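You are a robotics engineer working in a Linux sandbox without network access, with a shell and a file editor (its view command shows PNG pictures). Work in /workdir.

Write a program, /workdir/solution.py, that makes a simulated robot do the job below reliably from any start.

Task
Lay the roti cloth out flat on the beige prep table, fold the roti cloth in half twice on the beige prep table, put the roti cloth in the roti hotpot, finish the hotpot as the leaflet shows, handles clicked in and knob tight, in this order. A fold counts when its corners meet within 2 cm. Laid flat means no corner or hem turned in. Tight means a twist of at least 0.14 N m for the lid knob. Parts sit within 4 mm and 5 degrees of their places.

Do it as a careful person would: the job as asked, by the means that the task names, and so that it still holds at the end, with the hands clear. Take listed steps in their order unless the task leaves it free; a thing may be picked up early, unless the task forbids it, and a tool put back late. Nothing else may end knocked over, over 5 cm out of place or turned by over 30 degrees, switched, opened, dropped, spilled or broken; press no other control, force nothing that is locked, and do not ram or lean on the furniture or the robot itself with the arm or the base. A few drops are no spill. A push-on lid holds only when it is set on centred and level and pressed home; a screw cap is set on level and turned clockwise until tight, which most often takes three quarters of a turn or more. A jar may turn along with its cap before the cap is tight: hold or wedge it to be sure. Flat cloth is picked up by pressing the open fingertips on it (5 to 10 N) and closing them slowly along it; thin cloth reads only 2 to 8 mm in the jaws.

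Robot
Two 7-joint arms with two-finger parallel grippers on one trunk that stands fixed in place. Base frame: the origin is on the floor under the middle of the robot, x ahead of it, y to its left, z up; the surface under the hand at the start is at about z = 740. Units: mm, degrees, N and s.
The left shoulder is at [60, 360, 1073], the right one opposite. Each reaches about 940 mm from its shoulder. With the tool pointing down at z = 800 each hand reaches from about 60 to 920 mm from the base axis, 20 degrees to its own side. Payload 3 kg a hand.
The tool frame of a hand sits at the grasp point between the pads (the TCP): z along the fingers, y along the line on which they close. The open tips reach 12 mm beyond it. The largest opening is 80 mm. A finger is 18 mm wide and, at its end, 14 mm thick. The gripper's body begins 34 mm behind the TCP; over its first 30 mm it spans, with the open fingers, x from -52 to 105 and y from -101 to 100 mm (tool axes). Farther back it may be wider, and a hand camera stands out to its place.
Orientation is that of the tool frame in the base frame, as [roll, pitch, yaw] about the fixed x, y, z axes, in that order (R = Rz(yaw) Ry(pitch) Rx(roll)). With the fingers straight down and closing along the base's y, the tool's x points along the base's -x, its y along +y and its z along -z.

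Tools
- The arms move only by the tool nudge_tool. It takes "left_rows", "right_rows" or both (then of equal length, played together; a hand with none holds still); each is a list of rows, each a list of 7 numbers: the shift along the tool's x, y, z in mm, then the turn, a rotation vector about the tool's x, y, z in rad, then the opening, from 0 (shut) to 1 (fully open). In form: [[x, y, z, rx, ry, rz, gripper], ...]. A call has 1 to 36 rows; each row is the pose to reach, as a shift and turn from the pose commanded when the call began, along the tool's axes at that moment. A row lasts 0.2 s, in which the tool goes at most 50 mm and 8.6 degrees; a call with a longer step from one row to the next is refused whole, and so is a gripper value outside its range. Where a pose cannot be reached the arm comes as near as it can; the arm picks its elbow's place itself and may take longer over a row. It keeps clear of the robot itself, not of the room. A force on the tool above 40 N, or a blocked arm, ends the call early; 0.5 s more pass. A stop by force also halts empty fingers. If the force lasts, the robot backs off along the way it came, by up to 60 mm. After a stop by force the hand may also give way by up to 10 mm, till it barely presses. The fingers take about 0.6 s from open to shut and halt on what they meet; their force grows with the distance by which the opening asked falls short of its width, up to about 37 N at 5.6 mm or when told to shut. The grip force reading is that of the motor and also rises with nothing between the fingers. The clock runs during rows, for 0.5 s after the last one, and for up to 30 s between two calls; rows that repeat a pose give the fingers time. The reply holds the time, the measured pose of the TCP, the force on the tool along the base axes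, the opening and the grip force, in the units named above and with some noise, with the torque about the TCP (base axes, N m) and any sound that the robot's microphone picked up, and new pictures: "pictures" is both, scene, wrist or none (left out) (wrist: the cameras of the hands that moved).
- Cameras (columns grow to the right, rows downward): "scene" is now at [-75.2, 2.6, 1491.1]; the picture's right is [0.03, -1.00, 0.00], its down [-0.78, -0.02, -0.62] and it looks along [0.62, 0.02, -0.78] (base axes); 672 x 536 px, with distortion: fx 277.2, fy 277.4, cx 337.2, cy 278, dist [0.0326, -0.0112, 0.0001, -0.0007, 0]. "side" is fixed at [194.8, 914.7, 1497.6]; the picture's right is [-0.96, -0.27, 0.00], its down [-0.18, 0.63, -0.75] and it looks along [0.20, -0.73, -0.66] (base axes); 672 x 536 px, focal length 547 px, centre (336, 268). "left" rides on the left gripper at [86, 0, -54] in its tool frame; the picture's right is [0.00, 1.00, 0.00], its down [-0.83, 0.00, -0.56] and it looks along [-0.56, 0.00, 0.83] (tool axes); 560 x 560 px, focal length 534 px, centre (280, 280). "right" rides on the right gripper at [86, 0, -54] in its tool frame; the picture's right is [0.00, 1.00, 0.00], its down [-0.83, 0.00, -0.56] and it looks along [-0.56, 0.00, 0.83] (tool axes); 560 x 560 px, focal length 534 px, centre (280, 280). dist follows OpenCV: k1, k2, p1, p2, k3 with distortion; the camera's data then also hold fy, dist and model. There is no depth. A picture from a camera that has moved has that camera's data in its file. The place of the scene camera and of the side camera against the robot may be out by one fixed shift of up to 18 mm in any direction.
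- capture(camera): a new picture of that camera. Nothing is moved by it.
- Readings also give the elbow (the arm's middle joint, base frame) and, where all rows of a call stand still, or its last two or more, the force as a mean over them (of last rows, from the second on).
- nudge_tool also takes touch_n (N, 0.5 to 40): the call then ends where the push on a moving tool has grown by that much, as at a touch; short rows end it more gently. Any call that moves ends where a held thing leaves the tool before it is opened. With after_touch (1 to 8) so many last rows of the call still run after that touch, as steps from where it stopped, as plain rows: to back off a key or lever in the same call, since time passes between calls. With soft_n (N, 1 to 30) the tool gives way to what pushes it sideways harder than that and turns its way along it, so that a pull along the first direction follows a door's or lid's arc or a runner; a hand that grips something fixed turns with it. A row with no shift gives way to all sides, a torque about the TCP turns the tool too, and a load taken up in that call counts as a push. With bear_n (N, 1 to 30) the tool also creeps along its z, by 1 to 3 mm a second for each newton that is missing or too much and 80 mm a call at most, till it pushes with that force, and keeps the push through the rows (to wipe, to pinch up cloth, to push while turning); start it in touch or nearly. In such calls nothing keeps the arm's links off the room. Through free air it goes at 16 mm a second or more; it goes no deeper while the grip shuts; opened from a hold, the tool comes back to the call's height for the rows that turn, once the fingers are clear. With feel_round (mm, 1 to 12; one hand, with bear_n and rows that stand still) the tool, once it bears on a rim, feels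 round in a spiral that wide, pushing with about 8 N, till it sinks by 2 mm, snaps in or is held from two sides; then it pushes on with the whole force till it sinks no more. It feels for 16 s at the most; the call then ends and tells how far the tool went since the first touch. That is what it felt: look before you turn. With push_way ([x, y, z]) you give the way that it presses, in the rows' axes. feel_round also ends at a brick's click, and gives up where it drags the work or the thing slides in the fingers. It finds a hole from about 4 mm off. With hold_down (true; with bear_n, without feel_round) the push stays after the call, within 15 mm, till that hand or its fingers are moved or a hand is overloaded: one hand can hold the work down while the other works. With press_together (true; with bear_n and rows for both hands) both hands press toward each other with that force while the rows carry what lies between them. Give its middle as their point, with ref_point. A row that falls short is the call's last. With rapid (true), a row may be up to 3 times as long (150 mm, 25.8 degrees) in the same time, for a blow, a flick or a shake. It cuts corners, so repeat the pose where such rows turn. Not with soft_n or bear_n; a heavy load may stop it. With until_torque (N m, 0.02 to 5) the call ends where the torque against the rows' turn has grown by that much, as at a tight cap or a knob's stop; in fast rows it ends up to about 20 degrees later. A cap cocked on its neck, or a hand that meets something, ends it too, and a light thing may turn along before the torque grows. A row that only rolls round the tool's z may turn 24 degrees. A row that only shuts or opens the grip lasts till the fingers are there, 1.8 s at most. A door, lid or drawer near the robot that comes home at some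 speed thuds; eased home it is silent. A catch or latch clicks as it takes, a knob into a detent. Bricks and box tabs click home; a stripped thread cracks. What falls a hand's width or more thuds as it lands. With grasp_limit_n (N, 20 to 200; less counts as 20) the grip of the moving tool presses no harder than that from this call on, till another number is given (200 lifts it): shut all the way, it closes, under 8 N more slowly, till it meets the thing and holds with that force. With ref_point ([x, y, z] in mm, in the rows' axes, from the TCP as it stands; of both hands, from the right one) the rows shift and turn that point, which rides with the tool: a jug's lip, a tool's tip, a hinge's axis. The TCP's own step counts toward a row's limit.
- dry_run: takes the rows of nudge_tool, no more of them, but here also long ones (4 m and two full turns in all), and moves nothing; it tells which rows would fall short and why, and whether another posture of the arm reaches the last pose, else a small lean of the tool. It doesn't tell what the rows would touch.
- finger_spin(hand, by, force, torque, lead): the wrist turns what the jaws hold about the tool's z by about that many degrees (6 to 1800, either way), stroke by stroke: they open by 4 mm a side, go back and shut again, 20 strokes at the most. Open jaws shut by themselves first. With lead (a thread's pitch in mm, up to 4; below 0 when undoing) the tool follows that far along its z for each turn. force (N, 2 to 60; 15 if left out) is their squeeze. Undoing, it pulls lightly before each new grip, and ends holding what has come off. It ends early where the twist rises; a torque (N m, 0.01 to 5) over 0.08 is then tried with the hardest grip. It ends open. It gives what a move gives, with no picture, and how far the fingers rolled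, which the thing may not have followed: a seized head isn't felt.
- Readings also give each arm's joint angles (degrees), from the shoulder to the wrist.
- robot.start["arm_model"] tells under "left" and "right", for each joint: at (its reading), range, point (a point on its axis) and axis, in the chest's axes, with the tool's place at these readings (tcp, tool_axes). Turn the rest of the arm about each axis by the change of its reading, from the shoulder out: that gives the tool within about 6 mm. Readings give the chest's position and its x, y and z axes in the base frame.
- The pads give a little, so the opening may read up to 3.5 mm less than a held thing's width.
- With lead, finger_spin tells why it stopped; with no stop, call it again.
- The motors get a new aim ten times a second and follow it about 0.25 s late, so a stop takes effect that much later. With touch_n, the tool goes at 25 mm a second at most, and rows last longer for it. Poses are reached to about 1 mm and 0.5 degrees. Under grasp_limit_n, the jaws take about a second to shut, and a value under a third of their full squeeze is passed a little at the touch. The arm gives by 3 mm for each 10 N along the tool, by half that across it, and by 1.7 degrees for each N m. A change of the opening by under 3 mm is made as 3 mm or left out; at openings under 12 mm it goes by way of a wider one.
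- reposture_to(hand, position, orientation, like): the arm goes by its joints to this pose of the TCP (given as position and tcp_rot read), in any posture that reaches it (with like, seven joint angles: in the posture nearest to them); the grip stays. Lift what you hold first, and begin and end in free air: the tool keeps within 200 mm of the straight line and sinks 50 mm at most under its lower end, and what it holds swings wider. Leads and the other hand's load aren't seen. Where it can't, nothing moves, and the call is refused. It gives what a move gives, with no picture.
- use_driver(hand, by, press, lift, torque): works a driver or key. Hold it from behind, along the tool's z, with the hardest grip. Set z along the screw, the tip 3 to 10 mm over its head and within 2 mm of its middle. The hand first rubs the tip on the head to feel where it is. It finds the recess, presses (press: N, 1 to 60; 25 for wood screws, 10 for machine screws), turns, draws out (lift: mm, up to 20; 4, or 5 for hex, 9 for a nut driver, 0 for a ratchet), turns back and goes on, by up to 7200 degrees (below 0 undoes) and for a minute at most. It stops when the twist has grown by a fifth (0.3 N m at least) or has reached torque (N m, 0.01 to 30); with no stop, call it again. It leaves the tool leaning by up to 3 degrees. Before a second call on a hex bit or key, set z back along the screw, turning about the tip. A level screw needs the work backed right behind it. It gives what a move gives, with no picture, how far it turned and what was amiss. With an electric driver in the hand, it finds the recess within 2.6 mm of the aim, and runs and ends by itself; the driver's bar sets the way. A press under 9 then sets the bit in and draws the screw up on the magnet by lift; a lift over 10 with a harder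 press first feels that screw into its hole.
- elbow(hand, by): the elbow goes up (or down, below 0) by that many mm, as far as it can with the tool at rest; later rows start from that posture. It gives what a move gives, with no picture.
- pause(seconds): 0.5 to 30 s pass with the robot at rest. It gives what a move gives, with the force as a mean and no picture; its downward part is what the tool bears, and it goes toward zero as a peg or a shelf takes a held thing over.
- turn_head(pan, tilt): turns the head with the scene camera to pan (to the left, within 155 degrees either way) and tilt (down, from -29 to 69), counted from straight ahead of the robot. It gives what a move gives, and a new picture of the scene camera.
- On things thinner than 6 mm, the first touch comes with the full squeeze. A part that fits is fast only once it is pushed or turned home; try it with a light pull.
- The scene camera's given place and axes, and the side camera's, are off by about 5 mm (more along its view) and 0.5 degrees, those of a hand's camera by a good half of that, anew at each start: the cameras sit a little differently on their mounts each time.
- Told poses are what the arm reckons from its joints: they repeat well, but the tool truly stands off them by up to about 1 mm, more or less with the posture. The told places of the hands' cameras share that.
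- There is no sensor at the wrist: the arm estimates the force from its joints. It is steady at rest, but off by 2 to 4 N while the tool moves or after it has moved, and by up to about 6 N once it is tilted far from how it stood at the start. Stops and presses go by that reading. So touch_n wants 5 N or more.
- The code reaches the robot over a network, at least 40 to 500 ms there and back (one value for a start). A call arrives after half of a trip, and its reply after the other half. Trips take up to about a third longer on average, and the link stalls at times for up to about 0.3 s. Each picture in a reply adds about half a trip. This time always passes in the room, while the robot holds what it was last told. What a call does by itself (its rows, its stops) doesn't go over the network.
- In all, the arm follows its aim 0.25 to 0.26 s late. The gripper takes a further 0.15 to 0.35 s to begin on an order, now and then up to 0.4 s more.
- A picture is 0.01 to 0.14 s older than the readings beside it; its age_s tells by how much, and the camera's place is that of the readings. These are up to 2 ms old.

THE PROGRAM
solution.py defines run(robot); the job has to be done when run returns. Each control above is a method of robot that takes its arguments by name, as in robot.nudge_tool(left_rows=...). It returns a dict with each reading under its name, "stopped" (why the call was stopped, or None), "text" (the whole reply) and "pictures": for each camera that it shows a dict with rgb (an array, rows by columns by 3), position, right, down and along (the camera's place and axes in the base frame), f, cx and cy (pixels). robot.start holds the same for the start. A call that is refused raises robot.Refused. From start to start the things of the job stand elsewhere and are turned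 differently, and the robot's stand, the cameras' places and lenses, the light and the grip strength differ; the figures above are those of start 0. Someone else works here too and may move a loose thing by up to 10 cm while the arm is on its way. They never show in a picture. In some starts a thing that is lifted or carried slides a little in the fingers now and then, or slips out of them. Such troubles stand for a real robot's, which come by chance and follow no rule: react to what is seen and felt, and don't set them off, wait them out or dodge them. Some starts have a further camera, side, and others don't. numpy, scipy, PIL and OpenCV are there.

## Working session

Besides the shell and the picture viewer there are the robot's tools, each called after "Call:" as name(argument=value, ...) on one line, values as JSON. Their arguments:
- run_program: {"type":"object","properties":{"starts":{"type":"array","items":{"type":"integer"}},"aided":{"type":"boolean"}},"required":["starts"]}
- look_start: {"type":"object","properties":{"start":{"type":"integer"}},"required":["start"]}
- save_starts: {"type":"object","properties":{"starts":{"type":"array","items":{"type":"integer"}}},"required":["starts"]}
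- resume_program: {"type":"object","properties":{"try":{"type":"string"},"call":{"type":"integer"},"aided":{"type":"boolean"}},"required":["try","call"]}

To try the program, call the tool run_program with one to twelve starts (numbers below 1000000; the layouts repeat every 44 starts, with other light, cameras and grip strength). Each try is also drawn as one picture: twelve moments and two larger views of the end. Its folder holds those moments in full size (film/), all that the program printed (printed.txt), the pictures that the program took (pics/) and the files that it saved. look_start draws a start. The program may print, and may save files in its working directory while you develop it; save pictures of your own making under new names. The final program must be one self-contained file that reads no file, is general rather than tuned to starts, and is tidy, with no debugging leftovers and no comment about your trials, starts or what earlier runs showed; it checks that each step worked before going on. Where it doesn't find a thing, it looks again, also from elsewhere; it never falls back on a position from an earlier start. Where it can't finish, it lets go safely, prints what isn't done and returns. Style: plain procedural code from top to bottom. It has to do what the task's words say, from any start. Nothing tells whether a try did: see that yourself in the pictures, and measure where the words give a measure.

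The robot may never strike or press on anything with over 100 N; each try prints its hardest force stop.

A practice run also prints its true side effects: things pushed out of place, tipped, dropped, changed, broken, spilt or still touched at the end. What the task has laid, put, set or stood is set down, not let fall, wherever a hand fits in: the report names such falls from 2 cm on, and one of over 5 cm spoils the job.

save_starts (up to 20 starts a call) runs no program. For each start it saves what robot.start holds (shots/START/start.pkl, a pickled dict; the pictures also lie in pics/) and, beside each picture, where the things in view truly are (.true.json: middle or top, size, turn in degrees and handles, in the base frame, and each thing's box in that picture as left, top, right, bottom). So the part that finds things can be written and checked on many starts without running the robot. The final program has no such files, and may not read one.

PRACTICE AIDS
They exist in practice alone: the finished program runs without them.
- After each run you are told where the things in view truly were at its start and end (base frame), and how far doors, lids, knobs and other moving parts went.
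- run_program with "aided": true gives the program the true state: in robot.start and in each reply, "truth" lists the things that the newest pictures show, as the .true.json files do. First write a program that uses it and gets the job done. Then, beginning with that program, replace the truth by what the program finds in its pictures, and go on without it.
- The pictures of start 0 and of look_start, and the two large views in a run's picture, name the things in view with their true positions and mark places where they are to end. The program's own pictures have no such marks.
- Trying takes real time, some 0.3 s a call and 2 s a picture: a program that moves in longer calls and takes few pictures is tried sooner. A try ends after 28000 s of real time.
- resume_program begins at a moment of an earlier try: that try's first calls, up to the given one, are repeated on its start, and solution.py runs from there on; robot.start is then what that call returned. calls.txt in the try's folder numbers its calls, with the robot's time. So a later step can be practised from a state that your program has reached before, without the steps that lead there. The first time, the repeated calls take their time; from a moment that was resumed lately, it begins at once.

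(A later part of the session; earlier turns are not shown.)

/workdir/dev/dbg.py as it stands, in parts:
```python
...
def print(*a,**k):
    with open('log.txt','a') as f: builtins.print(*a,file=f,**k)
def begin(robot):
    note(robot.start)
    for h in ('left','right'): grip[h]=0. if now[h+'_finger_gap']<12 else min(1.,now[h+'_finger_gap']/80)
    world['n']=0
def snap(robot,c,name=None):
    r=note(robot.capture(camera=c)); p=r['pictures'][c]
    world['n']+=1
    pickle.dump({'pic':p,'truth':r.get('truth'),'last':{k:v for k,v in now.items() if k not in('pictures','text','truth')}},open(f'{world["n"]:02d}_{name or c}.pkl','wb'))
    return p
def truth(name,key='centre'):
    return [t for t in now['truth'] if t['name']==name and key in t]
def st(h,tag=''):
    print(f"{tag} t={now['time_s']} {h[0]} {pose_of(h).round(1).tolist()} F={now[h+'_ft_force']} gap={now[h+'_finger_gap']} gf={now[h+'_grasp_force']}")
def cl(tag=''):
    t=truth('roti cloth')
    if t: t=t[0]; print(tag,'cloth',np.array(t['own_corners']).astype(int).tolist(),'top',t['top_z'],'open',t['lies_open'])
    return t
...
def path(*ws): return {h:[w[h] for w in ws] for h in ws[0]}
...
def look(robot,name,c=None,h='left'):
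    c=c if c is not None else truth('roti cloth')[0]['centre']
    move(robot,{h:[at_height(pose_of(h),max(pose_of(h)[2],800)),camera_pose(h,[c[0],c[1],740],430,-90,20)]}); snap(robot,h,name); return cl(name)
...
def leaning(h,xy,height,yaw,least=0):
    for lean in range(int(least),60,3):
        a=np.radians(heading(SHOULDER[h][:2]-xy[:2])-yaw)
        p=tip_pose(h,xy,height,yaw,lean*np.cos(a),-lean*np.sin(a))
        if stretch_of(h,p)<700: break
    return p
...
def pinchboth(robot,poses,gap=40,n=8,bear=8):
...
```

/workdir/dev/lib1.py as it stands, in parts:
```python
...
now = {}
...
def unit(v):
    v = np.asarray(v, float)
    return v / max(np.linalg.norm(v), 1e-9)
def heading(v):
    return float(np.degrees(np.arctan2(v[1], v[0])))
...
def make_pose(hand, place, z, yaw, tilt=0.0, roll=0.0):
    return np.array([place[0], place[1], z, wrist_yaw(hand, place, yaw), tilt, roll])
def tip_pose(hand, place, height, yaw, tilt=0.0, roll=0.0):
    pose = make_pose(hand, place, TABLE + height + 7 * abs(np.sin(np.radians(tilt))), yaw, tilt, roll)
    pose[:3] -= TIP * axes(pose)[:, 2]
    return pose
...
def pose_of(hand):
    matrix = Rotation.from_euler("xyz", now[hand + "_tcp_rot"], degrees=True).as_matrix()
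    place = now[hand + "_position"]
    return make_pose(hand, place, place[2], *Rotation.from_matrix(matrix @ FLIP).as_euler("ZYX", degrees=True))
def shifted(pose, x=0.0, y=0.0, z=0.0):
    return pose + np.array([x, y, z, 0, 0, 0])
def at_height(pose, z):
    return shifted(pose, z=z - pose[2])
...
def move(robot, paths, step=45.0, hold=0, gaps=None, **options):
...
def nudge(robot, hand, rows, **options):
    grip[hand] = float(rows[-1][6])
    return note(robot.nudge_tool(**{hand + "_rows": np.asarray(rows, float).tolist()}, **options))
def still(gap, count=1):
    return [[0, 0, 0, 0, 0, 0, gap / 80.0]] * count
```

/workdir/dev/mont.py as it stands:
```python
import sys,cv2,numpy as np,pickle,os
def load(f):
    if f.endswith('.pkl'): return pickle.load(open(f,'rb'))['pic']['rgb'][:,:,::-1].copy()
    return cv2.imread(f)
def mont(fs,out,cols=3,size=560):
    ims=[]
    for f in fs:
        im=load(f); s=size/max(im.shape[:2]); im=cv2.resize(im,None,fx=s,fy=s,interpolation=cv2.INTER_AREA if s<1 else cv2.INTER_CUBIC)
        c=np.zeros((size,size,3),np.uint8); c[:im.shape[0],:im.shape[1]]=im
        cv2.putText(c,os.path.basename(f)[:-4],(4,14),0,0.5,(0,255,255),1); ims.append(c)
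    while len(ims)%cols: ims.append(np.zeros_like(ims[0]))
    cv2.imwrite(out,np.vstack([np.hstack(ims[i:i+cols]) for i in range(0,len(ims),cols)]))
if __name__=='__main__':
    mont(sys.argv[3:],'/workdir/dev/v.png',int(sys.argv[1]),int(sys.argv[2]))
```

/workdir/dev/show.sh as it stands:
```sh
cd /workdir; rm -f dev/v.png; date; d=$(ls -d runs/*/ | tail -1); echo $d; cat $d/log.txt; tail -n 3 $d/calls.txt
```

Call:
resume_program(try="runs/031_start7", call=111, aided=true)

```text
start 7: the program ran to its end; ended at 336 s after 29 calls; force stops 0; side effects: none; picture: runs/040_start7/film.png
truly, at the start (base frame, mm): roti cloth middle [613.0, 219.0, 751.0], its own corners [[511.0, 190.0, 741.0], [590.0, 274.0, 741.0], [706.0, 339.0, 741.0], [706.0, 157.0, 741.0]], 36% lying open; beige prep table top [745.0, -80.0, 740.0], turned -90.0 degrees; roti hotpot top [547.0, -14.0, 752.0], turned -6.0 degrees; roti hotpot middle [547.0, -14.0, 775.0], turned -6.0 degrees; hotpot lid middle [605.0, -573.0, 758.0], turned 43.0 degrees; lid knob middle [469.0, -280.0, 758.0], turned -89.0 degrees; hotpot handle middle [517.0, -279.0, 778.0], turned -89.0 degrees; hotpot handle middle [581.0, -278.0, 778.0], turned -89.0 degrees; handle tray middle [529.0, -279.0, 750.0], turned -89.0 degrees; hotpot leaflet middle [853.0, 91.0, 873.0], turned -98.0 degrees
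truly, at the end (base frame, mm): roti cloth middle [460.0, 438.0, 750.0], its own corners [[502.0, 388.0, 741.0], [539.0, 380.0, 742.0], [546.0, 401.0, 741.0], [514.0, 399.0, 742.0]], 26% lying open; beige prep table top [745.0, -80.0, 740.0], turned -90.0 degrees; roti hotpot top [547.0, -19.0, 752.0], turned -7.0 degrees; roti hotpot middle [547.0, -19.0, 775.0], turned -7.0 degrees; hotpot lid middle [605.0, -573.0, 758.0], turned 43.0 degrees; lid knob middle [469.0, -280.0, 758.0], turned -89.0 degrees; hotpot handle middle [517.0, -279.0, 778.0], turned -89.0 degrees; hotpot handle middle [581.0, -278.0, 778.0], turned -89.0 degrees; handle tray middle [529.0, -279.0, 750.0], turned -89.0 degrees
```

```bash
cd /workdir; . dev/show.sh; python3 dev/mont.py 5 380 runs/031_start7/05*.pkl runs/039_start7/*.pkl runs/040_start7/*.pkl
```

```text
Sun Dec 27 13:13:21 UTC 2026
runs/040_start7/
 cloth [[507, 204, 741], [530, 217, 743], [537, 491, 741], [534, 475, 741]] top 771.0 open 0.5
ironed cloth [[495, 202, 741], [521, 216, 743], [516, 491, 741], [514, 473, 741]] top 759.0 open 0.51
pinched 9.7s t=322.8 l [485.0, 347.2, 754.9, -0.0, -0.3, -0.2] F=[-0.7, -1.9, 7.0] gap=3.9 gf=14.3
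 cloth [[519, 235, 741], [538, 255, 742], [542, 444, 741], [528, 449, 741]] top 779.0 open 0.41
 t=325.9 l [485.2, 346.7, 900.0, 0.0, 0.3, 0.3] F=[-0.1, -1.1, 0.4] gap=3.6 gf=13.6
 cloth [[510, 346, 770], [535, 331, 793], [540, 388, 799], [510, 348, 770]] top 918.0 open 0.13
 t=329.6 l [485.6, 486.4, 762.6, -0.1, 0.0, -0.0] F=[0.9, -1.7, 4.3] gap=3.6 gf=13.0
 cloth [[507, 403, 741], [545, 401, 742], [548, 413, 741], [517, 409, 742]] top 784.0 open 0.23
laid cloth [[502, 388, 741], [539, 380, 742], [546, 401, 741], [514, 399, 742]] top 776.0 open 0.26
138 332.5 s nudge_tool
139 336.1 s nudge_tool
140 336.3 s capture
```

View /workdir/dev/v.png

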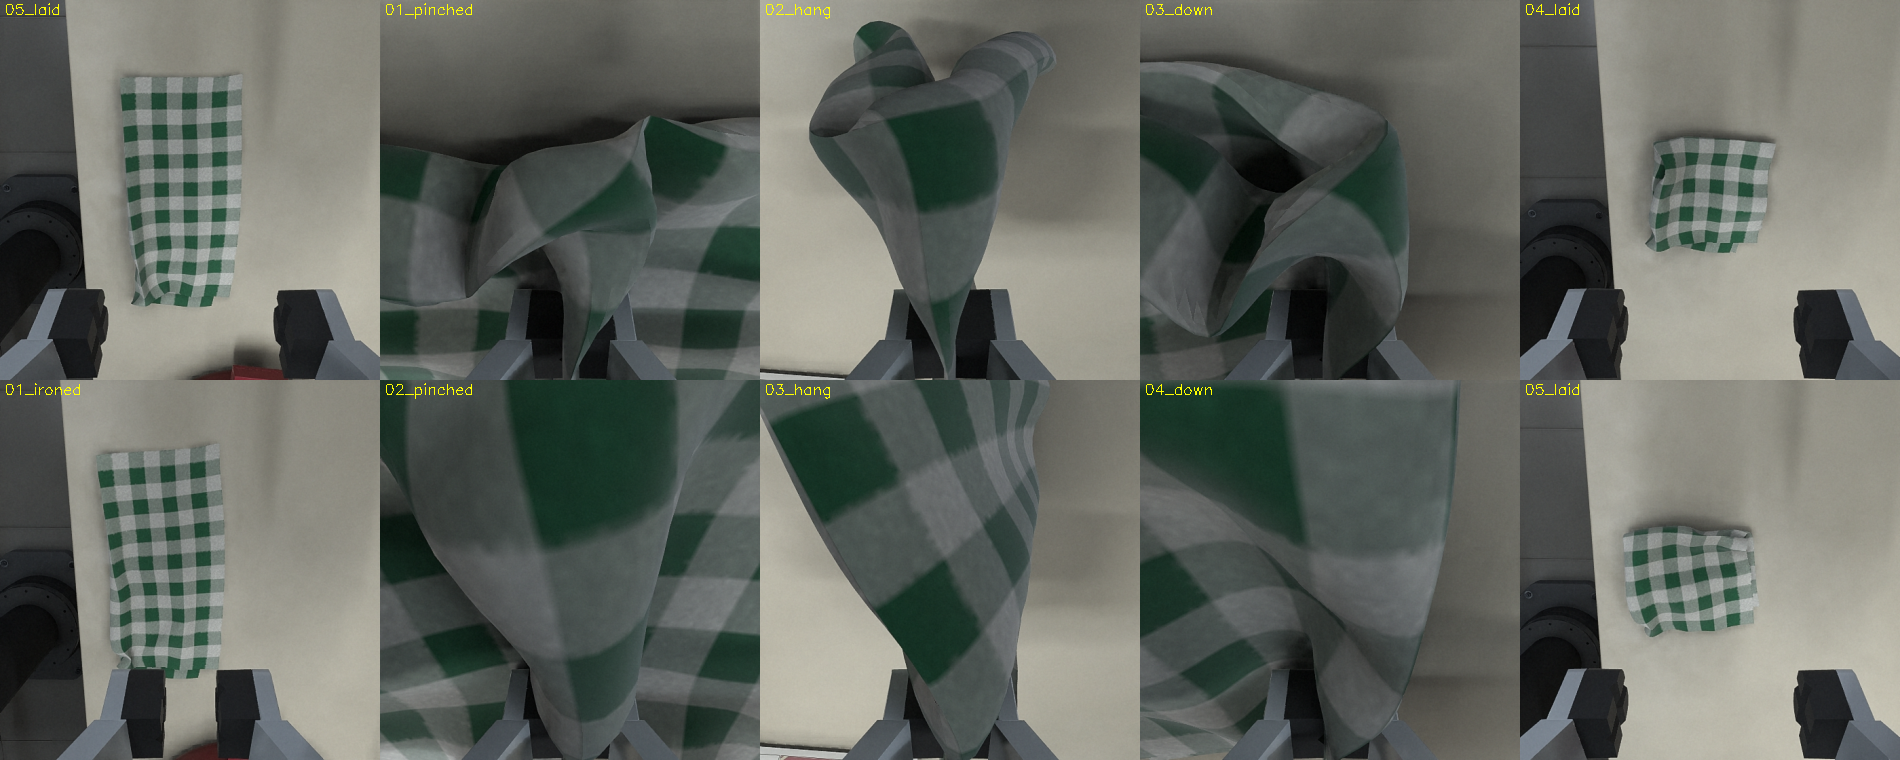

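```bash
cd /workdir; cat > dev/e25.py <<'E'
def run(robot):
    begin(robot)
    c=truth('roti cloth')[0]; K=np.array(c['own_corners'])[:,:2]; print(K)
    move(robot,{'left':[make_pose('left',[500,500],850,-90)],'right':[make_pose('right',[480,100],900,92)]})
    d=unit(K[2]-K[1]); u=np.array([d[1],-d[0]]); a=heading(d)
    A=K[1]-137.5*u+20*d; B=K[2]-137.5*u-20*d; print(A,B,a)
    pinchboth(robot,{'right':tip_pose('right',A,3,a,0),'left':tip_pose('left',B,3,a-180,0)},gap=50,n=10)
    snap(robot,'right','pinched');snap(robot,'left','pinched'); c=cl()
    span=np.linalg.norm(A-B)+1
    def both(x,h,y=250): return {'right':leaning('right',np.array([x,y]),h,90,0),'left':tip_pose('left',[x,y+span],h,-90,0)}
    move(robot,path({h:shifted(pose_of(h),z=30) for h in ('left','right')},both(520,150),both(600,165)),step=25,hold=4); st('left'); st('right')
    snap(robot,'side','hang');cl('hang')
    move(robot,path(both(600,125),both(550,100),both(460,25),both(420,10)),step=20); st('left'); st('right')
    snap(robot,'left','down');c=cl('down')
    move(robot,path(both(420,8)),gaps={'left':50,'right':50},hold=3)
    move(robot,{h:[shifted(pose_of(h),z=60)] for h in ('left','right')})
    move(robot,{'right':[at_height(pose_of('right'),900),make_pose('right',[400,-200],1000,90,0)]})
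    c=look(robot,'laid',[480,360])
E
cat dev/lib1.py dev/dbg.py dev/e25.py > solution.py
```

```text
(no output)
```

Call:
resume_program(try="runs/028_start7", call=96, aided=true)

```text
start 7: the program ran to its end; ended at 284 s after 15 calls; force stops 0; side effects: none; picture: runs/041_start7/film.png
truly, at the start (base frame, mm): roti cloth middle [613.0, 219.0, 751.0], its own corners [[511.0, 190.0, 741.0], [590.0, 274.0, 741.0], [706.0, 339.0, 741.0], [706.0, 157.0, 741.0]], 36% lying open; beige prep table top [745.0, -80.0, 740.0], turned -90.0 degrees; roti hotpot top [547.0, -14.0, 752.0], turned -6.0 degrees; roti hotpot middle [547.0, -14.0, 775.0], turned -6.0 degrees; hotpot lid middle [605.0, -573.0, 758.0], turned 43.0 degrees; lid knob middle [469.0, -280.0, 758.0], turned -89.0 degrees; hotpot handle middle [517.0, -279.0, 778.0], turned -89.0 degrees; hotpot handle middle [581.0, -278.0, 778.0], turned -89.0 degrees; handle tray middle [529.0, -279.0, 750.0], turned -89.0 degrees; hotpot leaflet middle [853.0, 91.0, 873.0], turned -98.0 degrees
truly, at the end (base frame, mm): roti cloth middle [474.0, 362.0, 742.0], its own corners [[530.0, 228.0, 741.0], [536.0, 228.0, 743.0], [539.0, 503.0, 741.0], [533.0, 500.0, 741.0]], 51% lying open; beige prep table top [745.0, -80.0, 740.0], turned -90.0 degrees; roti hotpot top [547.0, -19.0, 752.0], turned -7.0 degrees; roti hotpot middle [547.0, -19.0, 775.0], turned -7.0 degrees; hotpot lid middle [605.0, -573.0, 758.0], turned 43.0 degrees; lid knob middle [469.0, -280.0, 758.0], turned -89.0 degrees; hotpot handle middle [517.0, -279.0, 778.0], turned -89.0 degrees; hotpot handle middle [581.0, -278.0, 778.0], turned -89.0 degrees; handle tray middle [529.0, -279.0, 750.0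], turned -89.0 degrees
```

```bash
cd /workdir; . dev/show.sh; python3 dev/mont.py 5 380 $d/*.pkl
```

```text
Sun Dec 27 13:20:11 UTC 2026
runs/041_start7/
[[383. 200.]
 [649. 211.]
 [642. 484.]
 [373. 470.]]
[511.03252623 227.46894601] [505.05783027 460.48208877] 91.46880071438582
pinched 7.8s t=265.6 r [512.5, 227.9, 752.8, 91.4, -0.3, -0.2] F=[2.3, -0.4, 7.9] gap=2.0 gf=37.9
pinched 7.8s t=265.6 l [505.1, 460.6, 753.4, -88.4, -0.1, 0.2] F=[1.5, 0.6, 7.8] gap=2.0 gf=37.8
 cloth [[403, 201, 743], [629, 209, 743], [622, 486, 741], [396, 473, 752]] top 758.0 open 0.85
right off by 4.2 [597.8, 247.8, 913.7, 90.1, -6.5, -6.0] [598.8, 248.6, 917.7, 90.0, -6.7, -6.0] []
 t=270.0 l [599.8, 484.5, 913.9, -90.0, -0.1, -0.2] F=[0.0, -1.4, 1.9] gap=2.0 gf=37.6
 t=270.0 r [597.8, 247.8, 913.7, 90.1, -6.5, -6.0] F=[0.2, -1.7, 1.5] gap=2.0 gf=38.0
hang cloth [[602, 228, 786], [624, 231, 789], [603, 502, 781], [582, 496, 788]] top 918.0 open 0.1
 t=273.9 l [420.3, 484.1, 763.0, -90.0, -0.2, -0.1] F=[1.5, -0.3, 3.1] gap=2.0 gf=37.9
 t=273.9 r [419.5, 251.2, 762.8, 90.2, -0.2, -0.0] F=[-0.2, -1.7, 0.5] gap=2.0 gf=38.1
down cloth [[530, 228, 741], [536, 227, 743], [539, 504, 741], [533, 500, 741]] top 767.0 open 0.49
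laid cloth [[530, 228, 741], [536, 228, 743], [539, 503, 741], [533, 500, 741]] top 756.0 open 0.51
109 280.3 s nudge_tool
110 283.4 s nudge_tool
111 283.5 s capture
```

View /workdir/dev/v.png

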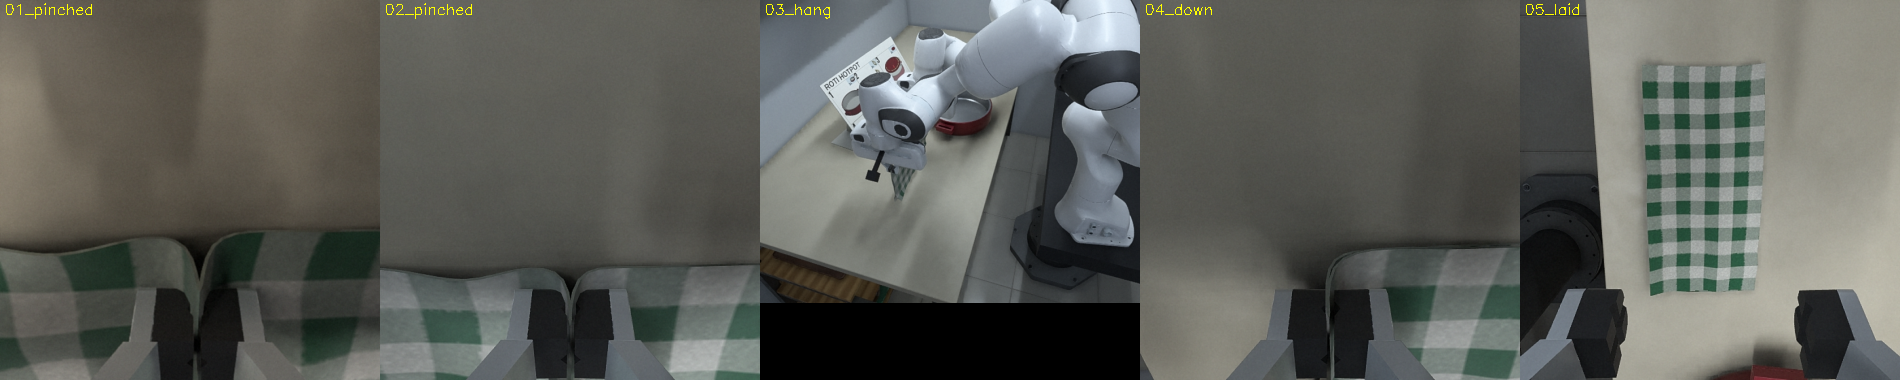

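```bash
cd /workdir; cat > dev/e26.py <<'E'
def spread(tag):
    K=np.array(truth('roti cloth')[0]['own_corners']); print(tag,(K-K[1]).astype(int).tolist(),'max',round(max(np.linalg.norm(a-b) for a in K for b in K)),'top',truth('roti cloth')[0]['top_z'])
def trial(robot,xm,gap,bear,n,H=150,tilt=0,yaw=-180,L=140):
    begin(robot); h='left'; ym=365
    pinchboth(robot,{h:tip_pose(h,[xm,ym],4,yaw,0)},gap=gap,n=n,bear=bear)
    snap(robot,h,'pinched'); cl()
    P=lambda y,hh,t=tilt: tip_pose(h,[xm,y],hh,yaw,t)
    move(robot,{h:[P(ym,H)]},step=20,hold=2); st(h); snap(robot,h,'hang'); snap(robot,'side','hang'); spread('hang')
    move(robot,{h:[P(ym,H-55),P(ym+40,H-80),P(ym+L-40,20),P(ym+L,10)]},step=20); st(h); snap(robot,h,'down'); spread('down')
    move(robot,{h:[P(ym+L,9)]},gaps={h:50},hold=3)
    move(robot,{h:[shifted(pose_of(h),z=60)]})
    look(robot,'laid',[xm,ym+100]); spread('laid')
E
cat > dev/mk.sh <<'E'
cd /workdir; cat dev/lib1.py dev/dbg.py dev/$1.py > solution.py; echo "def run(robot): $2" >> solution.py
E
sh dev/mk.sh e26 "trial(robot,505,80,12,10)"
```

```text
(no output)
```

Call:
resume_program(try="runs/041_start7", call=111, aided=true)

```text
start 7: the program ran to its end; ended at 311 s after 13 calls; force stops 0; side effects: none; picture: runs/042_start7/film.png
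truly, at the start (base frame, mm): roti cloth middle [613.0, 219.0, 751.0], its own corners [[511.0, 190.0, 741.0], [590.0, 274.0, 741.0], [706.0, 339.0, 741.0], [706.0, 157.0, 741.0]], 36% lying open; beige prep table top [745.0, -80.0, 740.0], turned -90.0 degrees; roti hotpot top [547.0, -14.0, 752.0], turned -6.0 degrees; roti hotpot middle [547.0, -14.0, 775.0], turned -6.0 degrees; hotpot lid middle [605.0, -573.0, 758.0], turned 43.0 degrees; lid knob middle [469.0, -280.0, 758.0], turned -89.0 degrees; hotpot handle middle [517.0, -279.0, 778.0], turned -89.0 degrees; hotpot handle middle [581.0, -278.0, 778.0], turned -89.0 degrees; handle tray middle [529.0, -279.0, 750.0], turned -89.0 degrees; hotpot leaflet middle [853.0, 91.0, 873.0], turned -98.0 degrees
truly, at the end (base frame, mm): roti cloth middle [487.0, 456.0, 747.0], its own corners [[564.0, 388.0, 741.0], [556.0, 405.0, 745.0], [555.0, 418.0, 741.0], [542.0, 407.0, 742.0]], 28% lying open; beige prep table top [745.0, -80.0, 740.0], turned -90.0 degrees; roti hotpot top [547.0, -19.0, 752.0], turned -7.0 degrees; roti hotpot middle [547.0, -19.0, 775.0], turned -7.0 degrees; hotpot lid middle [605.0, -573.0, 758.0], turned 43.0 degrees; lid knob middle [469.0, -280.0, 758.0], turned -89.0 degrees; hotpot handle middle [517.0, -279.0, 778.0], turned -89.0 degrees; hotpot handle middle [581.0, -278.0, 778.0], turned -89.0 degrees; handle tray middle [529.0, -279.0, 750.0], turned -89.0 degrees
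```

```bash
cd /workdir; . dev/show.sh; sh dev/mk.sh e26 "trial(robot,470,80,12,10)"
```

```text
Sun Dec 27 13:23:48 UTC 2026
runs/042_start7/
pinched 9.1s t=297.1 l [505.6, 364.9, 753.5, -179.8, 0.5, 0.1] F=[0.2, -1.5, 12.3] gap=6.2 gf=5.7
 cloth [[538, 255, 741], [545, 268, 742], [552, 463, 741], [545, 462, 741]] top 763.0 open 0.39
 t=300.1 l [504.9, 365.5, 898.5, -180.2, -0.2, 0.1] F=[-1.0, 0.5, 0.4] gap=6.2 gf=5.7
hang [[15, 13, -17], [0, 0, 0], [4, 39, -7], [-14, 20, -12]] max 40 top 906.0
 t=304.1 l [504.8, 505.4, 762.5, -179.8, -0.1, 0.2] F=[0.4, -1.5, 2.3] gap=6.2 gf=5.2
down [[13, -19, -3], [0, 0, 0], [4, 11, -3], [-9, 0, -2]] max 31 top 776.0
laid cloth [[564, 388, 741], [556, 405, 745], [555, 418, 741], [542, 407, 742]] top 773.0 open 0.28
laid [[8, -17, -4], [0, 0, 0], [-1, 13, -4], [-14, 2, -3]] max 31 top 773.0
122 307.5 s nudge_tool
123 311.2 s nudge_tool
124 311.3 s capture
```

Call:
resume_program(try="runs/041_start7", call=111, aided=true)

```text
start 7: the program ran to its end; ended at 308 s after 13 calls; force stops 0; side effects: none; picture: runs/043_start7/film.png
truly, at the start (base frame, mm): roti cloth middle [613.0, 219.0, 751.0], its own corners [[511.0, 190.0, 741.0], [590.0, 274.0, 741.0], [706.0, 339.0, 741.0], [706.0, 157.0, 741.0]], 36% lying open; beige prep table top [745.0, -80.0, 740.0], turned -90.0 degrees; roti hotpot top [547.0, -14.0, 752.0], turned -6.0 degrees; roti hotpot middle [547.0, -14.0, 775.0], turned -6.0 degrees; hotpot lid middle [605.0, -573.0, 758.0], turned 43.0 degrees; lid knob middle [469.0, -280.0, 758.0], turned -89.0 degrees; hotpot handle middle [517.0, -279.0, 778.0], turned -89.0 degrees; hotpot handle middle [581.0, -278.0, 778.0], turned -89.0 degrees; handle tray middle [529.0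, -279.0, 750.0], turned -89.0 degrees; hotpot leaflet middle [853.0, 91.0, 873.0], turned -98.0 degrees
truly, at the end (base frame, mm): roti cloth middle [469.0, 464.0, 745.0], its own corners [[521.0, 387.0, 741.0], [538.0, 403.0, 744.0], [539.0, 419.0, 741.0], [503.0, 388.0, 744.0]], 28% lying open; beige prep table top [745.0, -80.0, 740.0], turned -90.0 degrees; roti hotpot top [547.0, -19.0, 752.0], turned -7.0 degrees; roti hotpot middle [547.0, -19.0, 775.0], turned -7.0 degrees; hotpot lid middle [605.0, -573.0, 758.0], turned 43.0 degrees; lid knob middle [469.0, -280.0, 758.0], turned -89.0 degrees; hotpot handle middle [517.0, -279.0, 778.0], turned -89.0 degrees; hotpot handle middle [581.0, -278.0, 778.0], turned -89.0 degrees; handle tray middle [529.0, -279.0, 750.0], turned -89.0 degrees
```

```bash
cd /workdir; . dev/show.sh; sh dev/mk.sh e26 "trial(robot,424,70,12,10,H=185,tilt=-25,L=180)"
```

```text
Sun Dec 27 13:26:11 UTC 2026
runs/043_start7/
pinched 6.2s t=294.3 l [470.2, 364.8, 753.6, -180.2, 0.1, 0.0] F=[1.2, -0.1, 8.1] gap=2.5 gf=25.3
 cloth [[528, 252, 741], [534, 264, 742], [527, 471, 747], [518, 481, 741]] top 775.0 open 0.39
 t=297.4 l [470.5, 365.5, 898.4, -180.1, 0.0, 0.0] F=[-0.2, -0.7, -0.4] gap=2.5 gf=25.1
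hang [[-13, 25, -20], [0, 0, 0], [-2, 36, -8], [-32, 21, -21]] max 44 top 919.0
 t=301.3 l [468.6, 505.1, 762.5, -179.8, -0.2, -0.2] F=[0.5, -2.3, 2.9] gap=2.5 gf=25.4
down [[-15, -16, -4], [0, 0, 0], [3, 16, -4], [-33, -15, 0]] max 48 top 783.0
laid cloth [[521, 387, 741], [538, 403, 744], [539, 419, 741], [503, 388, 744]] top 773.0 open 0.28
laid [[-17, -16, -3], [0, 0, 0], [1, 16, -3], [-35, -15, 0]] max 48 top 773.0
122 304.2 s nudge_tool
123 307.9 s nudge_tool
124 308.0 s capture
```

Call:
resume_program(try="runs/041_start7", call=111, aided=true)

```text
start 7: the program ran to its end; ended at 313 s after 13 calls; force stops 0; side effects: none; picture: runs/044_start7/film.png
truly, at the start (base frame, mm): roti cloth middle [613.0, 219.0, 751.0], its own corners [[511.0, 190.0, 741.0], [590.0, 274.0, 741.0], [706.0, 339.0, 741.0], [706.0, 157.0, 741.0]], 36% lying open; beige prep table top [745.0, -80.0, 740.0], turned -90.0 degrees; roti hotpot top [547.0, -14.0, 752.0], turned -6.0 degrees; roti hotpot middle [547.0, -14.0, 775.0], turned -6.0 degrees; hotpot lid middle [605.0, -573.0, 758.0], turned 43.0 degrees; lid knob middle [469.0, -280.0, 758.0], turned -89.0 degrees; hotpot handle middle [517.0, -279.0, 778.0], turned -89.0 degrees; hotpot handle middle [581.0, -278.0, 778.0], turned -89.0 degrees; handle tray middle [529.0, -279.0, 750.0], turned -89.0 degrees; hotpot leaflet middle [853.0, 91.0, 873.0], turned -98.0 degrees
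truly, at the end (base frame, mm): roti cloth middle [447.0, 492.0, 747.0], its own corners [[459.0, 402.0, 741.0], [480.0, 402.0, 747.0], [496.0, 437.0, 745.0], [475.0, 418.0, 743.0]], 28% lying open; beige prep table top [745.0, -80.0, 740.0], turned -90.0 degrees; roti hotpot top [547.0, -19.0, 752.0], turned -7.0 degrees; roti hotpot middle [547.0, -19.0, 775.0], turned -7.0 degrees; hotpot lid middle [605.0, -573.0, 758.0], turned 43.0 degrees; lid knob middle [469.0, -280.0, 758.0], turned -89.0 degrees; hotpot handle middle [517.0, -279.0, 778.0], turned -89.0 degrees; hotpot handle middle [581.0, -278.0, 778.0], turned -89.0 degrees; handle tray middle [529.0, -279.0, 750.0], turned -89.0 degrees
```

```bash
cd /workdir; . dev/show.sh; python3 dev/mont.py 5 380 runs/04[234]_start7/*.pkl
```

```text
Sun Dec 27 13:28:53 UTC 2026
runs/044_start7/
pinched 9.7s t=297.6 l [424.5, 364.8, 753.7, -180.3, 0.0, 0.0] F=[0.2, 0.2, 5.1] gap=2.8 gf=38.2
 cloth [[511, 240, 741], [514, 242, 744], [523, 485, 741], [518, 483, 741]] top 770.0 open 0.41
 t=301.1 l [428.9, 365.1, 936.0, -179.6, -25.1, -0.4] F=[0.7, -0.7, 1.1] gap=2.8 gf=37.9
hang [[-9, 13, -4], [0, 0, 0], [38, 55, 15], [21, 36, 7]] max 69 top 946.0
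 t=305.6 l [429.8, 544.7, 763.7, -179.8, -24.9, 0.1] F=[-1.3, -1.9, 2.9] gap=2.8 gf=37.8
down [[-21, 0, -5], [0, 0, 0], [16, 34, 0], [-6, 15, -3]] max 50 top 774.0
laid cloth [[459, 402, 741], [480, 402, 747], [496, 437, 745], [475, 418, 743]] top 763.0 open 0.28
laid [[-21, 0, -6], [0, 0, 0], [16, 35, -2], [-5, 16, -4]] max 51 top 763.0
122 308.5 s nudge_tool
123 312.4 s nudge_tool
124 312.5 s capture
```

View /workdir/dev/v.png

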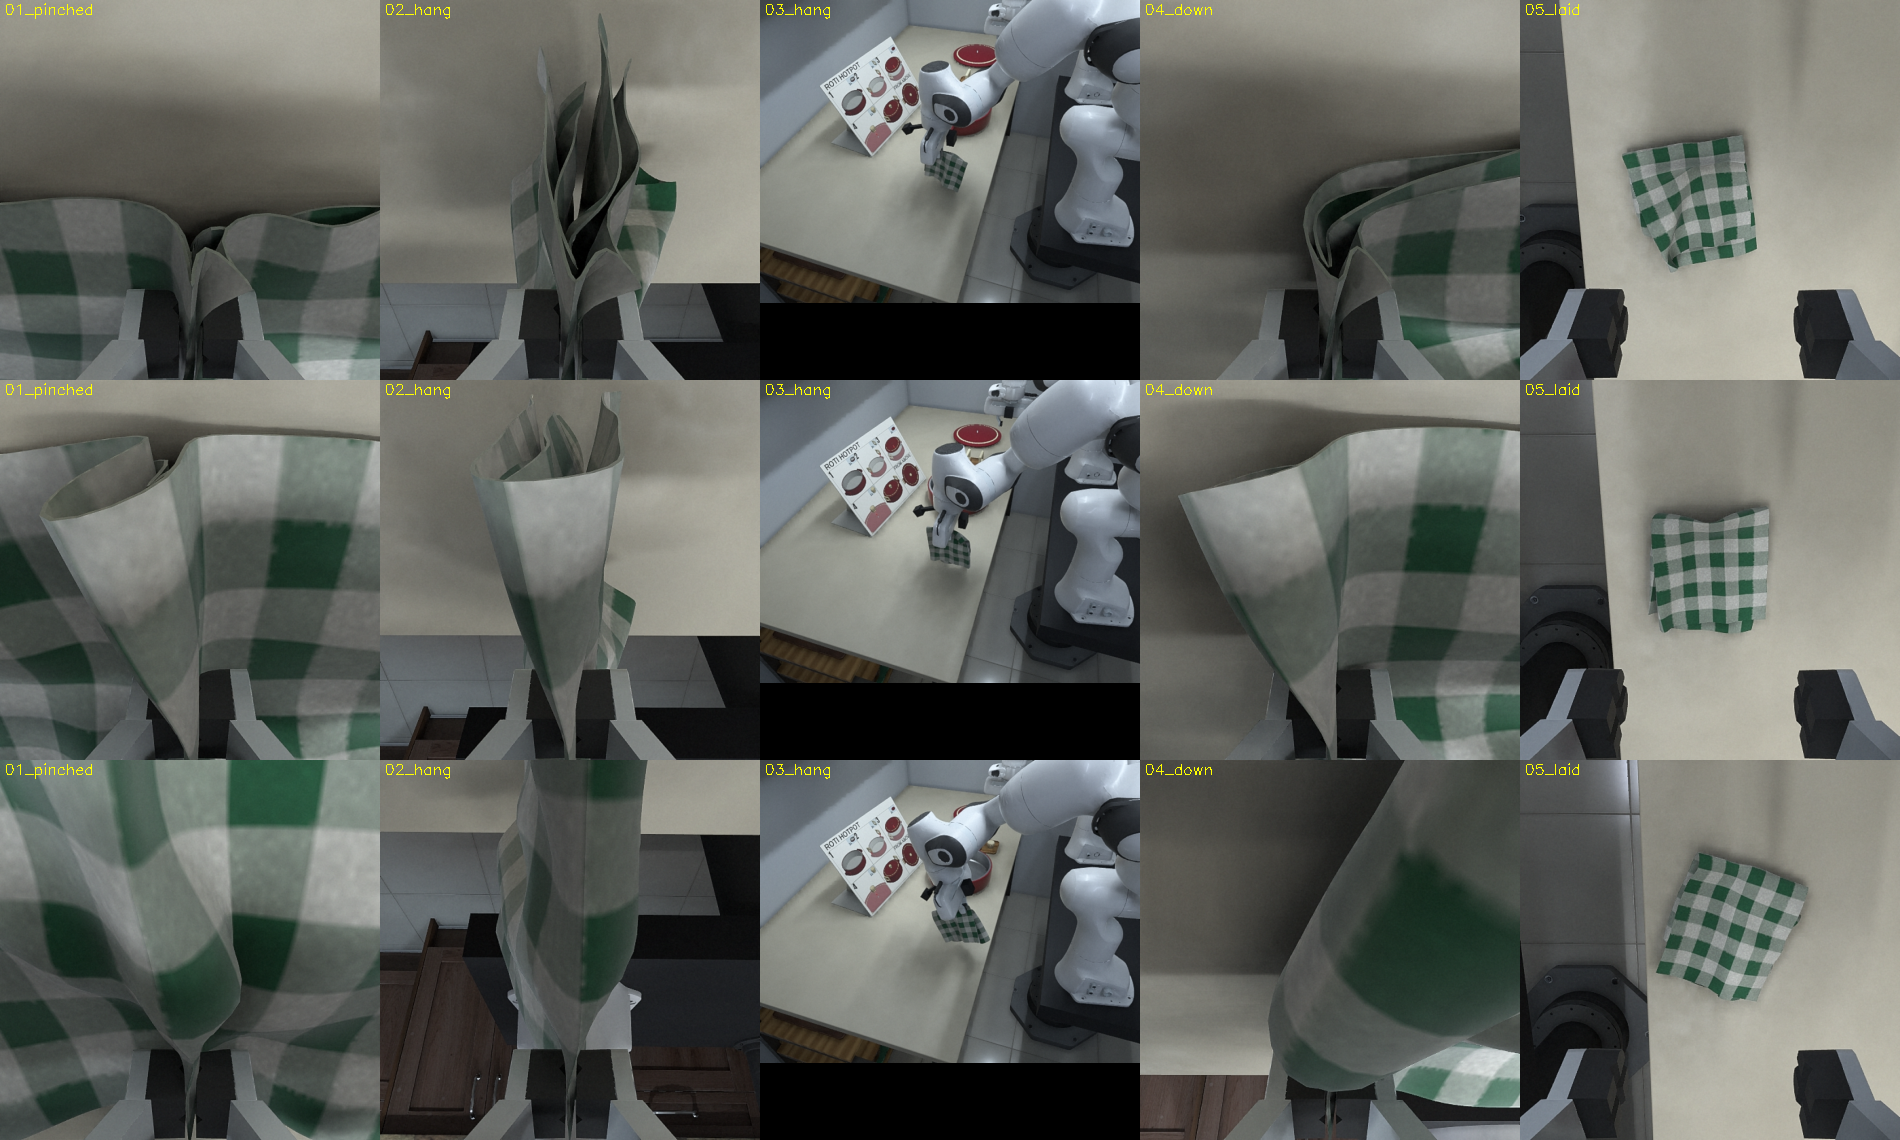

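```bash
cd /workdir; cat > dev/e27.py <<'E'
def spread(tag):
    K=np.array(truth('roti cloth')[0]['own_corners']); print(tag,(K-K[1]).astype(int).tolist(),'max',round(max(np.linalg.norm(a-b) for a in K for b in K)),'top',truth('roti cloth')[0]['top_z'])
def fast(robot,h,p,gap,bear,n):
    move(robot,{h:[at_height(p,800),shifted(p,z=8)]},gaps={h:gap}); move(robot,{h:[p]})
    nudge(robot,h,still(gap,4),bear_n=bear); t=now['time_s']
    nudge(robot,h,[[0,0.02*(k%2),0,0,0,0,gap/80*(1-(k+1)/n)] for k in range(n)]+still(0,3)); st(h,f'pinched {now["time_s"]-t:.1f}')
def trial(robot,xm,gap,bear,n,H=150,tilt=0,yaw=-180,L=140,ym=365):
    begin(robot); h='left'
    fast(robot,h,tip_pose(h,[xm,ym],4,yaw,0),gap,bear,n)
    snap(robot,h,'pinched'); cl()
    P=lambda y,hh,t=tilt: tip_pose(h,[xm,y],hh,yaw,t)
    move(robot,{h:[P(ym,H)]},step=20,hold=2); st(h); snap(robot,h,'hang'); spread('hang')
    move(robot,{h:[P(ym,H-55),P(ym+40,H-80),P(ym+L-40,20),P(ym+L,10)]},step=20); snap(robot,h,'down'); spread('down')
    move(robot,{h:[P(ym+L,9)]},gaps={h:50},hold=3)
    move(robot,{h:[shifted(pose_of(h),z=60)]})
    look(robot,'laid',[xm,ym+100]); spread('laid')
E
sh dev/mk.sh e27 "trial(robot,514,62,12,1)"
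```

```text
(no output)
```

Call:
resume_program(try="runs/041_start7", call=111, aided=true)

```text
start 7: the program ran to its end; ended at 306 s after 13 calls; force stops 0; side effects: none; picture: runs/045_start7/film.png
truly, at the start (base frame, mm): roti cloth middle [613.0, 219.0, 751.0], its own corners [[511.0, 190.0, 741.0], [590.0, 274.0, 741.0], [706.0, 339.0, 741.0], [706.0, 157.0, 741.0]], 36% lying open; beige prep table top [745.0, -80.0, 740.0], turned -90.0 degrees; roti hotpot top [547.0, -14.0, 752.0], turned -6.0 degrees; roti hotpot middle [547.0, -14.0, 775.0], turned -6.0 degrees; hotpot lid middle [605.0, -573.0, 758.0], turned 43.0 degrees; lid knob middle [469.0, -280.0, 758.0], turned -89.0 degrees; hotpot handle middle [517.0, -279.0, 778.0], turned -89.0 degrees; hotpot handle middle [581.0, -278.0, 778.0], turned -89.0 degrees; handle tray middle [529.0, -279.0, 750.0], turned -89.0 degrees; hotpot leaflet middle [853.0, 91.0, 873.0], turned -98.0 degrees
truly, at the end (base frame, mm): roti cloth middle [495.0, 425.0, 750.0], its own corners [[519.0, 258.0, 741.0], [546.0, 391.0, 742.0], [543.0, 392.0, 742.0], [537.0, 528.0, 741.0]], 31% lying open; beige prep table top [745.0, -80.0, 740.0], turned -90.0 degrees; roti hotpot top [547.0, -19.0, 752.0], turned -7.0 degrees; roti hotpot middle [547.0, -19.0, 775.0], turned -7.0 degrees; hotpot lid middle [605.0, -573.0, 758.0], turned 43.0 degrees; lid knob middle [469.0, -280.0, 758.0], turned -89.0 degrees; hotpot handle middle [517.0, -279.0, 778.0], turned -89.0 degrees; hotpot handle middle [581.0, -278.0, 778.0], turned -89.0 degrees; handle tray middle [529.0, -279.0, 750.0], turned -89.0 degrees
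```

```bash
cd /workdir; . dev/show.sh; sh dev/mk.sh e27 "trial(robot,514,62,5,6)"
```

```text
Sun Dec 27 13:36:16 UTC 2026
runs/045_start7/
pinched 3.1 t=292.6 l [515.0, 364.4, 753.8, -180.1, 0.5, 0.2] F=[0.2, -2.9, 10.5] gap=2.0 gf=37.9
 cloth [[539, 238, 741], [551, 257, 742], [557, 475, 741], [542, 488, 741]] top 759.0 open 0.48
 t=295.6 l [514.5, 365.5, 899.0, -180.2, -0.6, -0.2] F=[0.8, 0.7, 0.5] gap=2.0 gf=38.1
hang [[-3, -119, -26], [0, 0, 0], [7, 16, -1], [-1, 139, -26]] max 258 top 903.0
down [[-22, -131, 6], [0, 0, 0], [-4, 0, -1], [-9, 136, -2]] max 267 top 778.0
laid cloth [[519, 258, 741], [546, 391, 742], [543, 392, 742], [537, 528, 741]] top 778.0 open 0.31
laid [[-27, -133, -1], [0, 0, 0], [-3, 1, 0], [-9, 137, -1]] max 271 top 778.0
122 302.2 s nudge_tool
123 305.9 s nudge_tool
124 306.1 s capture
```

Call:
resume_program(try="runs/041_start7", call=111, aided=true)

```text
start 7: the program ran to its end; ended at 316 s after 13 calls; force stops 0; side effects: none; picture: runs/046_start7/film.png
truly, at the start (base frame, mm): roti cloth middle [613.0, 219.0, 751.0], its own corners [[511.0, 190.0, 741.0], [590.0, 274.0, 741.0], [706.0, 339.0, 741.0], [706.0, 157.0, 741.0]], 36% lying open; beige prep table top [745.0, -80.0, 740.0], turned -90.0 degrees; roti hotpot top [547.0, -14.0, 752.0], turned -6.0 degrees; roti hotpot middle [547.0, -14.0, 775.0], turned -6.0 degrees; hotpot lid middle [605.0, -573.0, 758.0], turned 43.0 degrees; lid knob middle [469.0, -280.0, 758.0], turned -89.0 degrees; hotpot handle middle [517.0, -279.0, 778.0], turned -89.0 degrees; hotpot handle middle [581.0, -278.0, 778.0], turned -89.0 degrees; handle tray middle [529.0, -279.0, 750.0], turned -89.0 degrees; hotpot leaflet middle [853.0, 91.0, 873.0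], turned -98.0 degrees
truly, at the end (base frame, mm): roti cloth middle [476.0, 364.0, 742.0], its own corners [[535.0, 233.0, 741.0], [540.0, 233.0, 743.0], [542.0, 501.0, 741.0], [536.0, 499.0, 741.0]], 51% lying open; beige prep table top [745.0, -80.0, 740.0], turned -90.0 degrees; roti hotpot top [547.0, -19.0, 752.0], turned -7.0 degrees; roti hotpot middle [547.0, -19.0, 775.0], turned -7.0 degrees; hotpot lid middle [605.0, -573.0, 758.0], turned 43.0 degrees; lid knob middle [469.0, -280.0, 758.0], turned -89.0 degrees; hotpot handle middle [517.0, -279.0, 778.0], turned -89.0 degrees; hotpot handle middle [581.0, -278.0, 778.0], turned -89.0 degrees; handle tray middle [529.0, -279.0, 750.0], turned -89.0 degrees
```

```bash
cd /workdir; . dev/show.sh; python3 dev/mont.py 4 400 runs/04[56]_start7/*.pkl
```

```text
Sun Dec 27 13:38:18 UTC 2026
runs/046_start7/
pinched 13.1 t=302.6 l [514.7, 364.8, 754.7, -179.9, 0.1, -0.1] F=[-0.6, -2.1, 3.8] gap=0.0 gf=4.4
 cloth [[535, 233, 741], [541, 234, 743], [542, 501, 741], [536, 498, 741]] top 755.0 open 0.51
 t=305.6 l [514.0, 366.1, 901.4, -180.0, -0.2, 0.0] F=[-0.1, -0.7, 0.2] gap=0.0 gf=5.1
hang [[-5, 0, -2], [0, 0, 0], [2, 268, -2], [-4, 266, -2]] max 268 top 755.0
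down [[-5, 0, -2], [0, 0, 0], [2, 268, -2], [-4, 266, -2]] max 268 top 755.0
laid cloth [[535, 233, 741], [540, 233, 743], [542, 501, 741], [536, 499, 741]] top 755.0 open 0.51
laid [[-5, 0, -2], [0, 0, 0], [2, 268, -2], [-4, 266, -2]] max 268 top 755.0
122 312.2 s nudge_tool
123 315.9 s nudge_tool
124 316.1 s capture
```

View /workdir/dev/v.png

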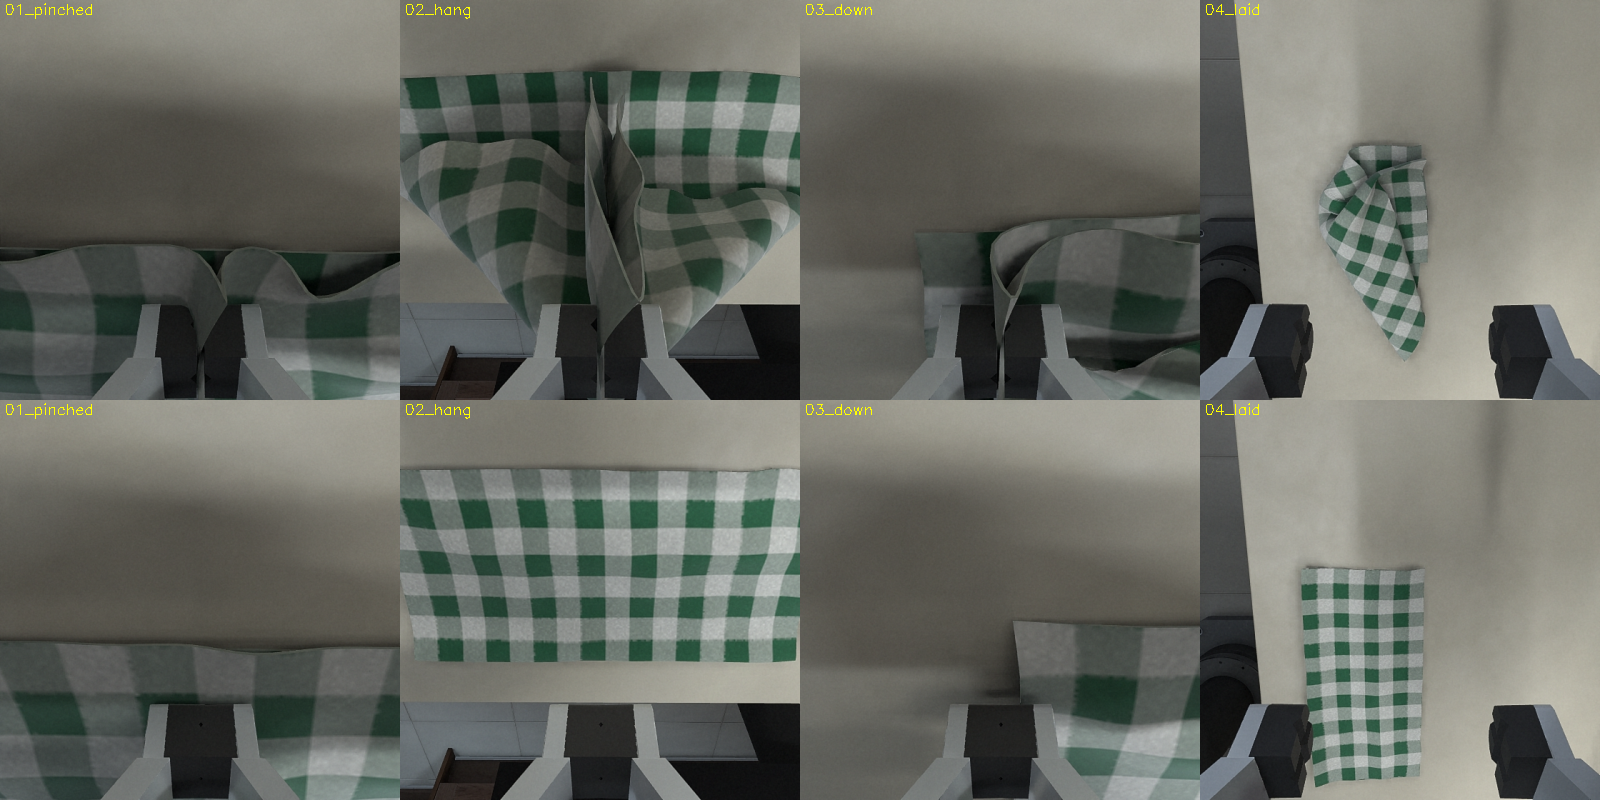

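```bash
cd /workdir; sh dev/mk.sh e26 "trial(robot,414,46,9,8,H=200,tilt=-40,L=190)"
```

```text
(no output)
```

Call:
resume_program(try="runs/041_start7", call=111, aided=true)

```text
start 7: the program ran to its end; ended at 308 s after 13 calls; force stops 0; side effects: none; picture: runs/047_start7/film.png
truly, at the start (base frame, mm): roti cloth middle [613.0, 219.0, 751.0], its own corners [[511.0, 190.0, 741.0], [590.0, 274.0, 741.0], [706.0, 339.0, 741.0], [706.0, 157.0, 741.0]], 36% lying open; beige prep table top [745.0, -80.0, 740.0], turned -90.0 degrees; roti hotpot top [547.0, -14.0, 752.0], turned -6.0 degrees; roti hotpot middle [547.0, -14.0, 775.0], turned -6.0 degrees; hotpot lid middle [605.0, -573.0, 758.0], turned 43.0 degrees; lid knob middle [469.0, -280.0, 758.0], turned -89.0 degrees; hotpot handle middle [517.0, -279.0, 778.0], turned -89.0 degrees; hotpot handle middle [581.0, -278.0, 778.0], turned -89.0 degrees; handle tray middle [529.0, -279.0, 750.0], turned -89.0 degrees; hotpot leaflet middle [853.0, 91.0, 873.0], turned -98.0 degrees
truly, at the end (base frame, mm): roti cloth middle [464.0, 357.0, 742.0], its own corners [[511.0, 219.0, 741.0], [515.0, 220.0, 743.0], [533.0, 493.0, 741.0], [529.0, 492.0, 741.0]], 50% lying open; beige prep table top [745.0, -80.0, 740.0], turned -90.0 degrees; roti hotpot top [547.0, -19.0, 752.0], turned -7.0 degrees; roti hotpot middle [547.0, -19.0, 775.0], turned -7.0 degrees; hotpot lid middle [605.0, -573.0, 758.0], turned 43.0 degrees; lid knob middle [469.0, -280.0, 758.0], turned -89.0 degrees; hotpot handle middle [517.0, -279.0, 778.0], turned -89.0 degrees; hotpot handle middle [581.0, -278.0, 778.0], turned -89.0 degrees; handle tray middle [529.0, -279.0, 750.0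], turned -89.0 degrees
```

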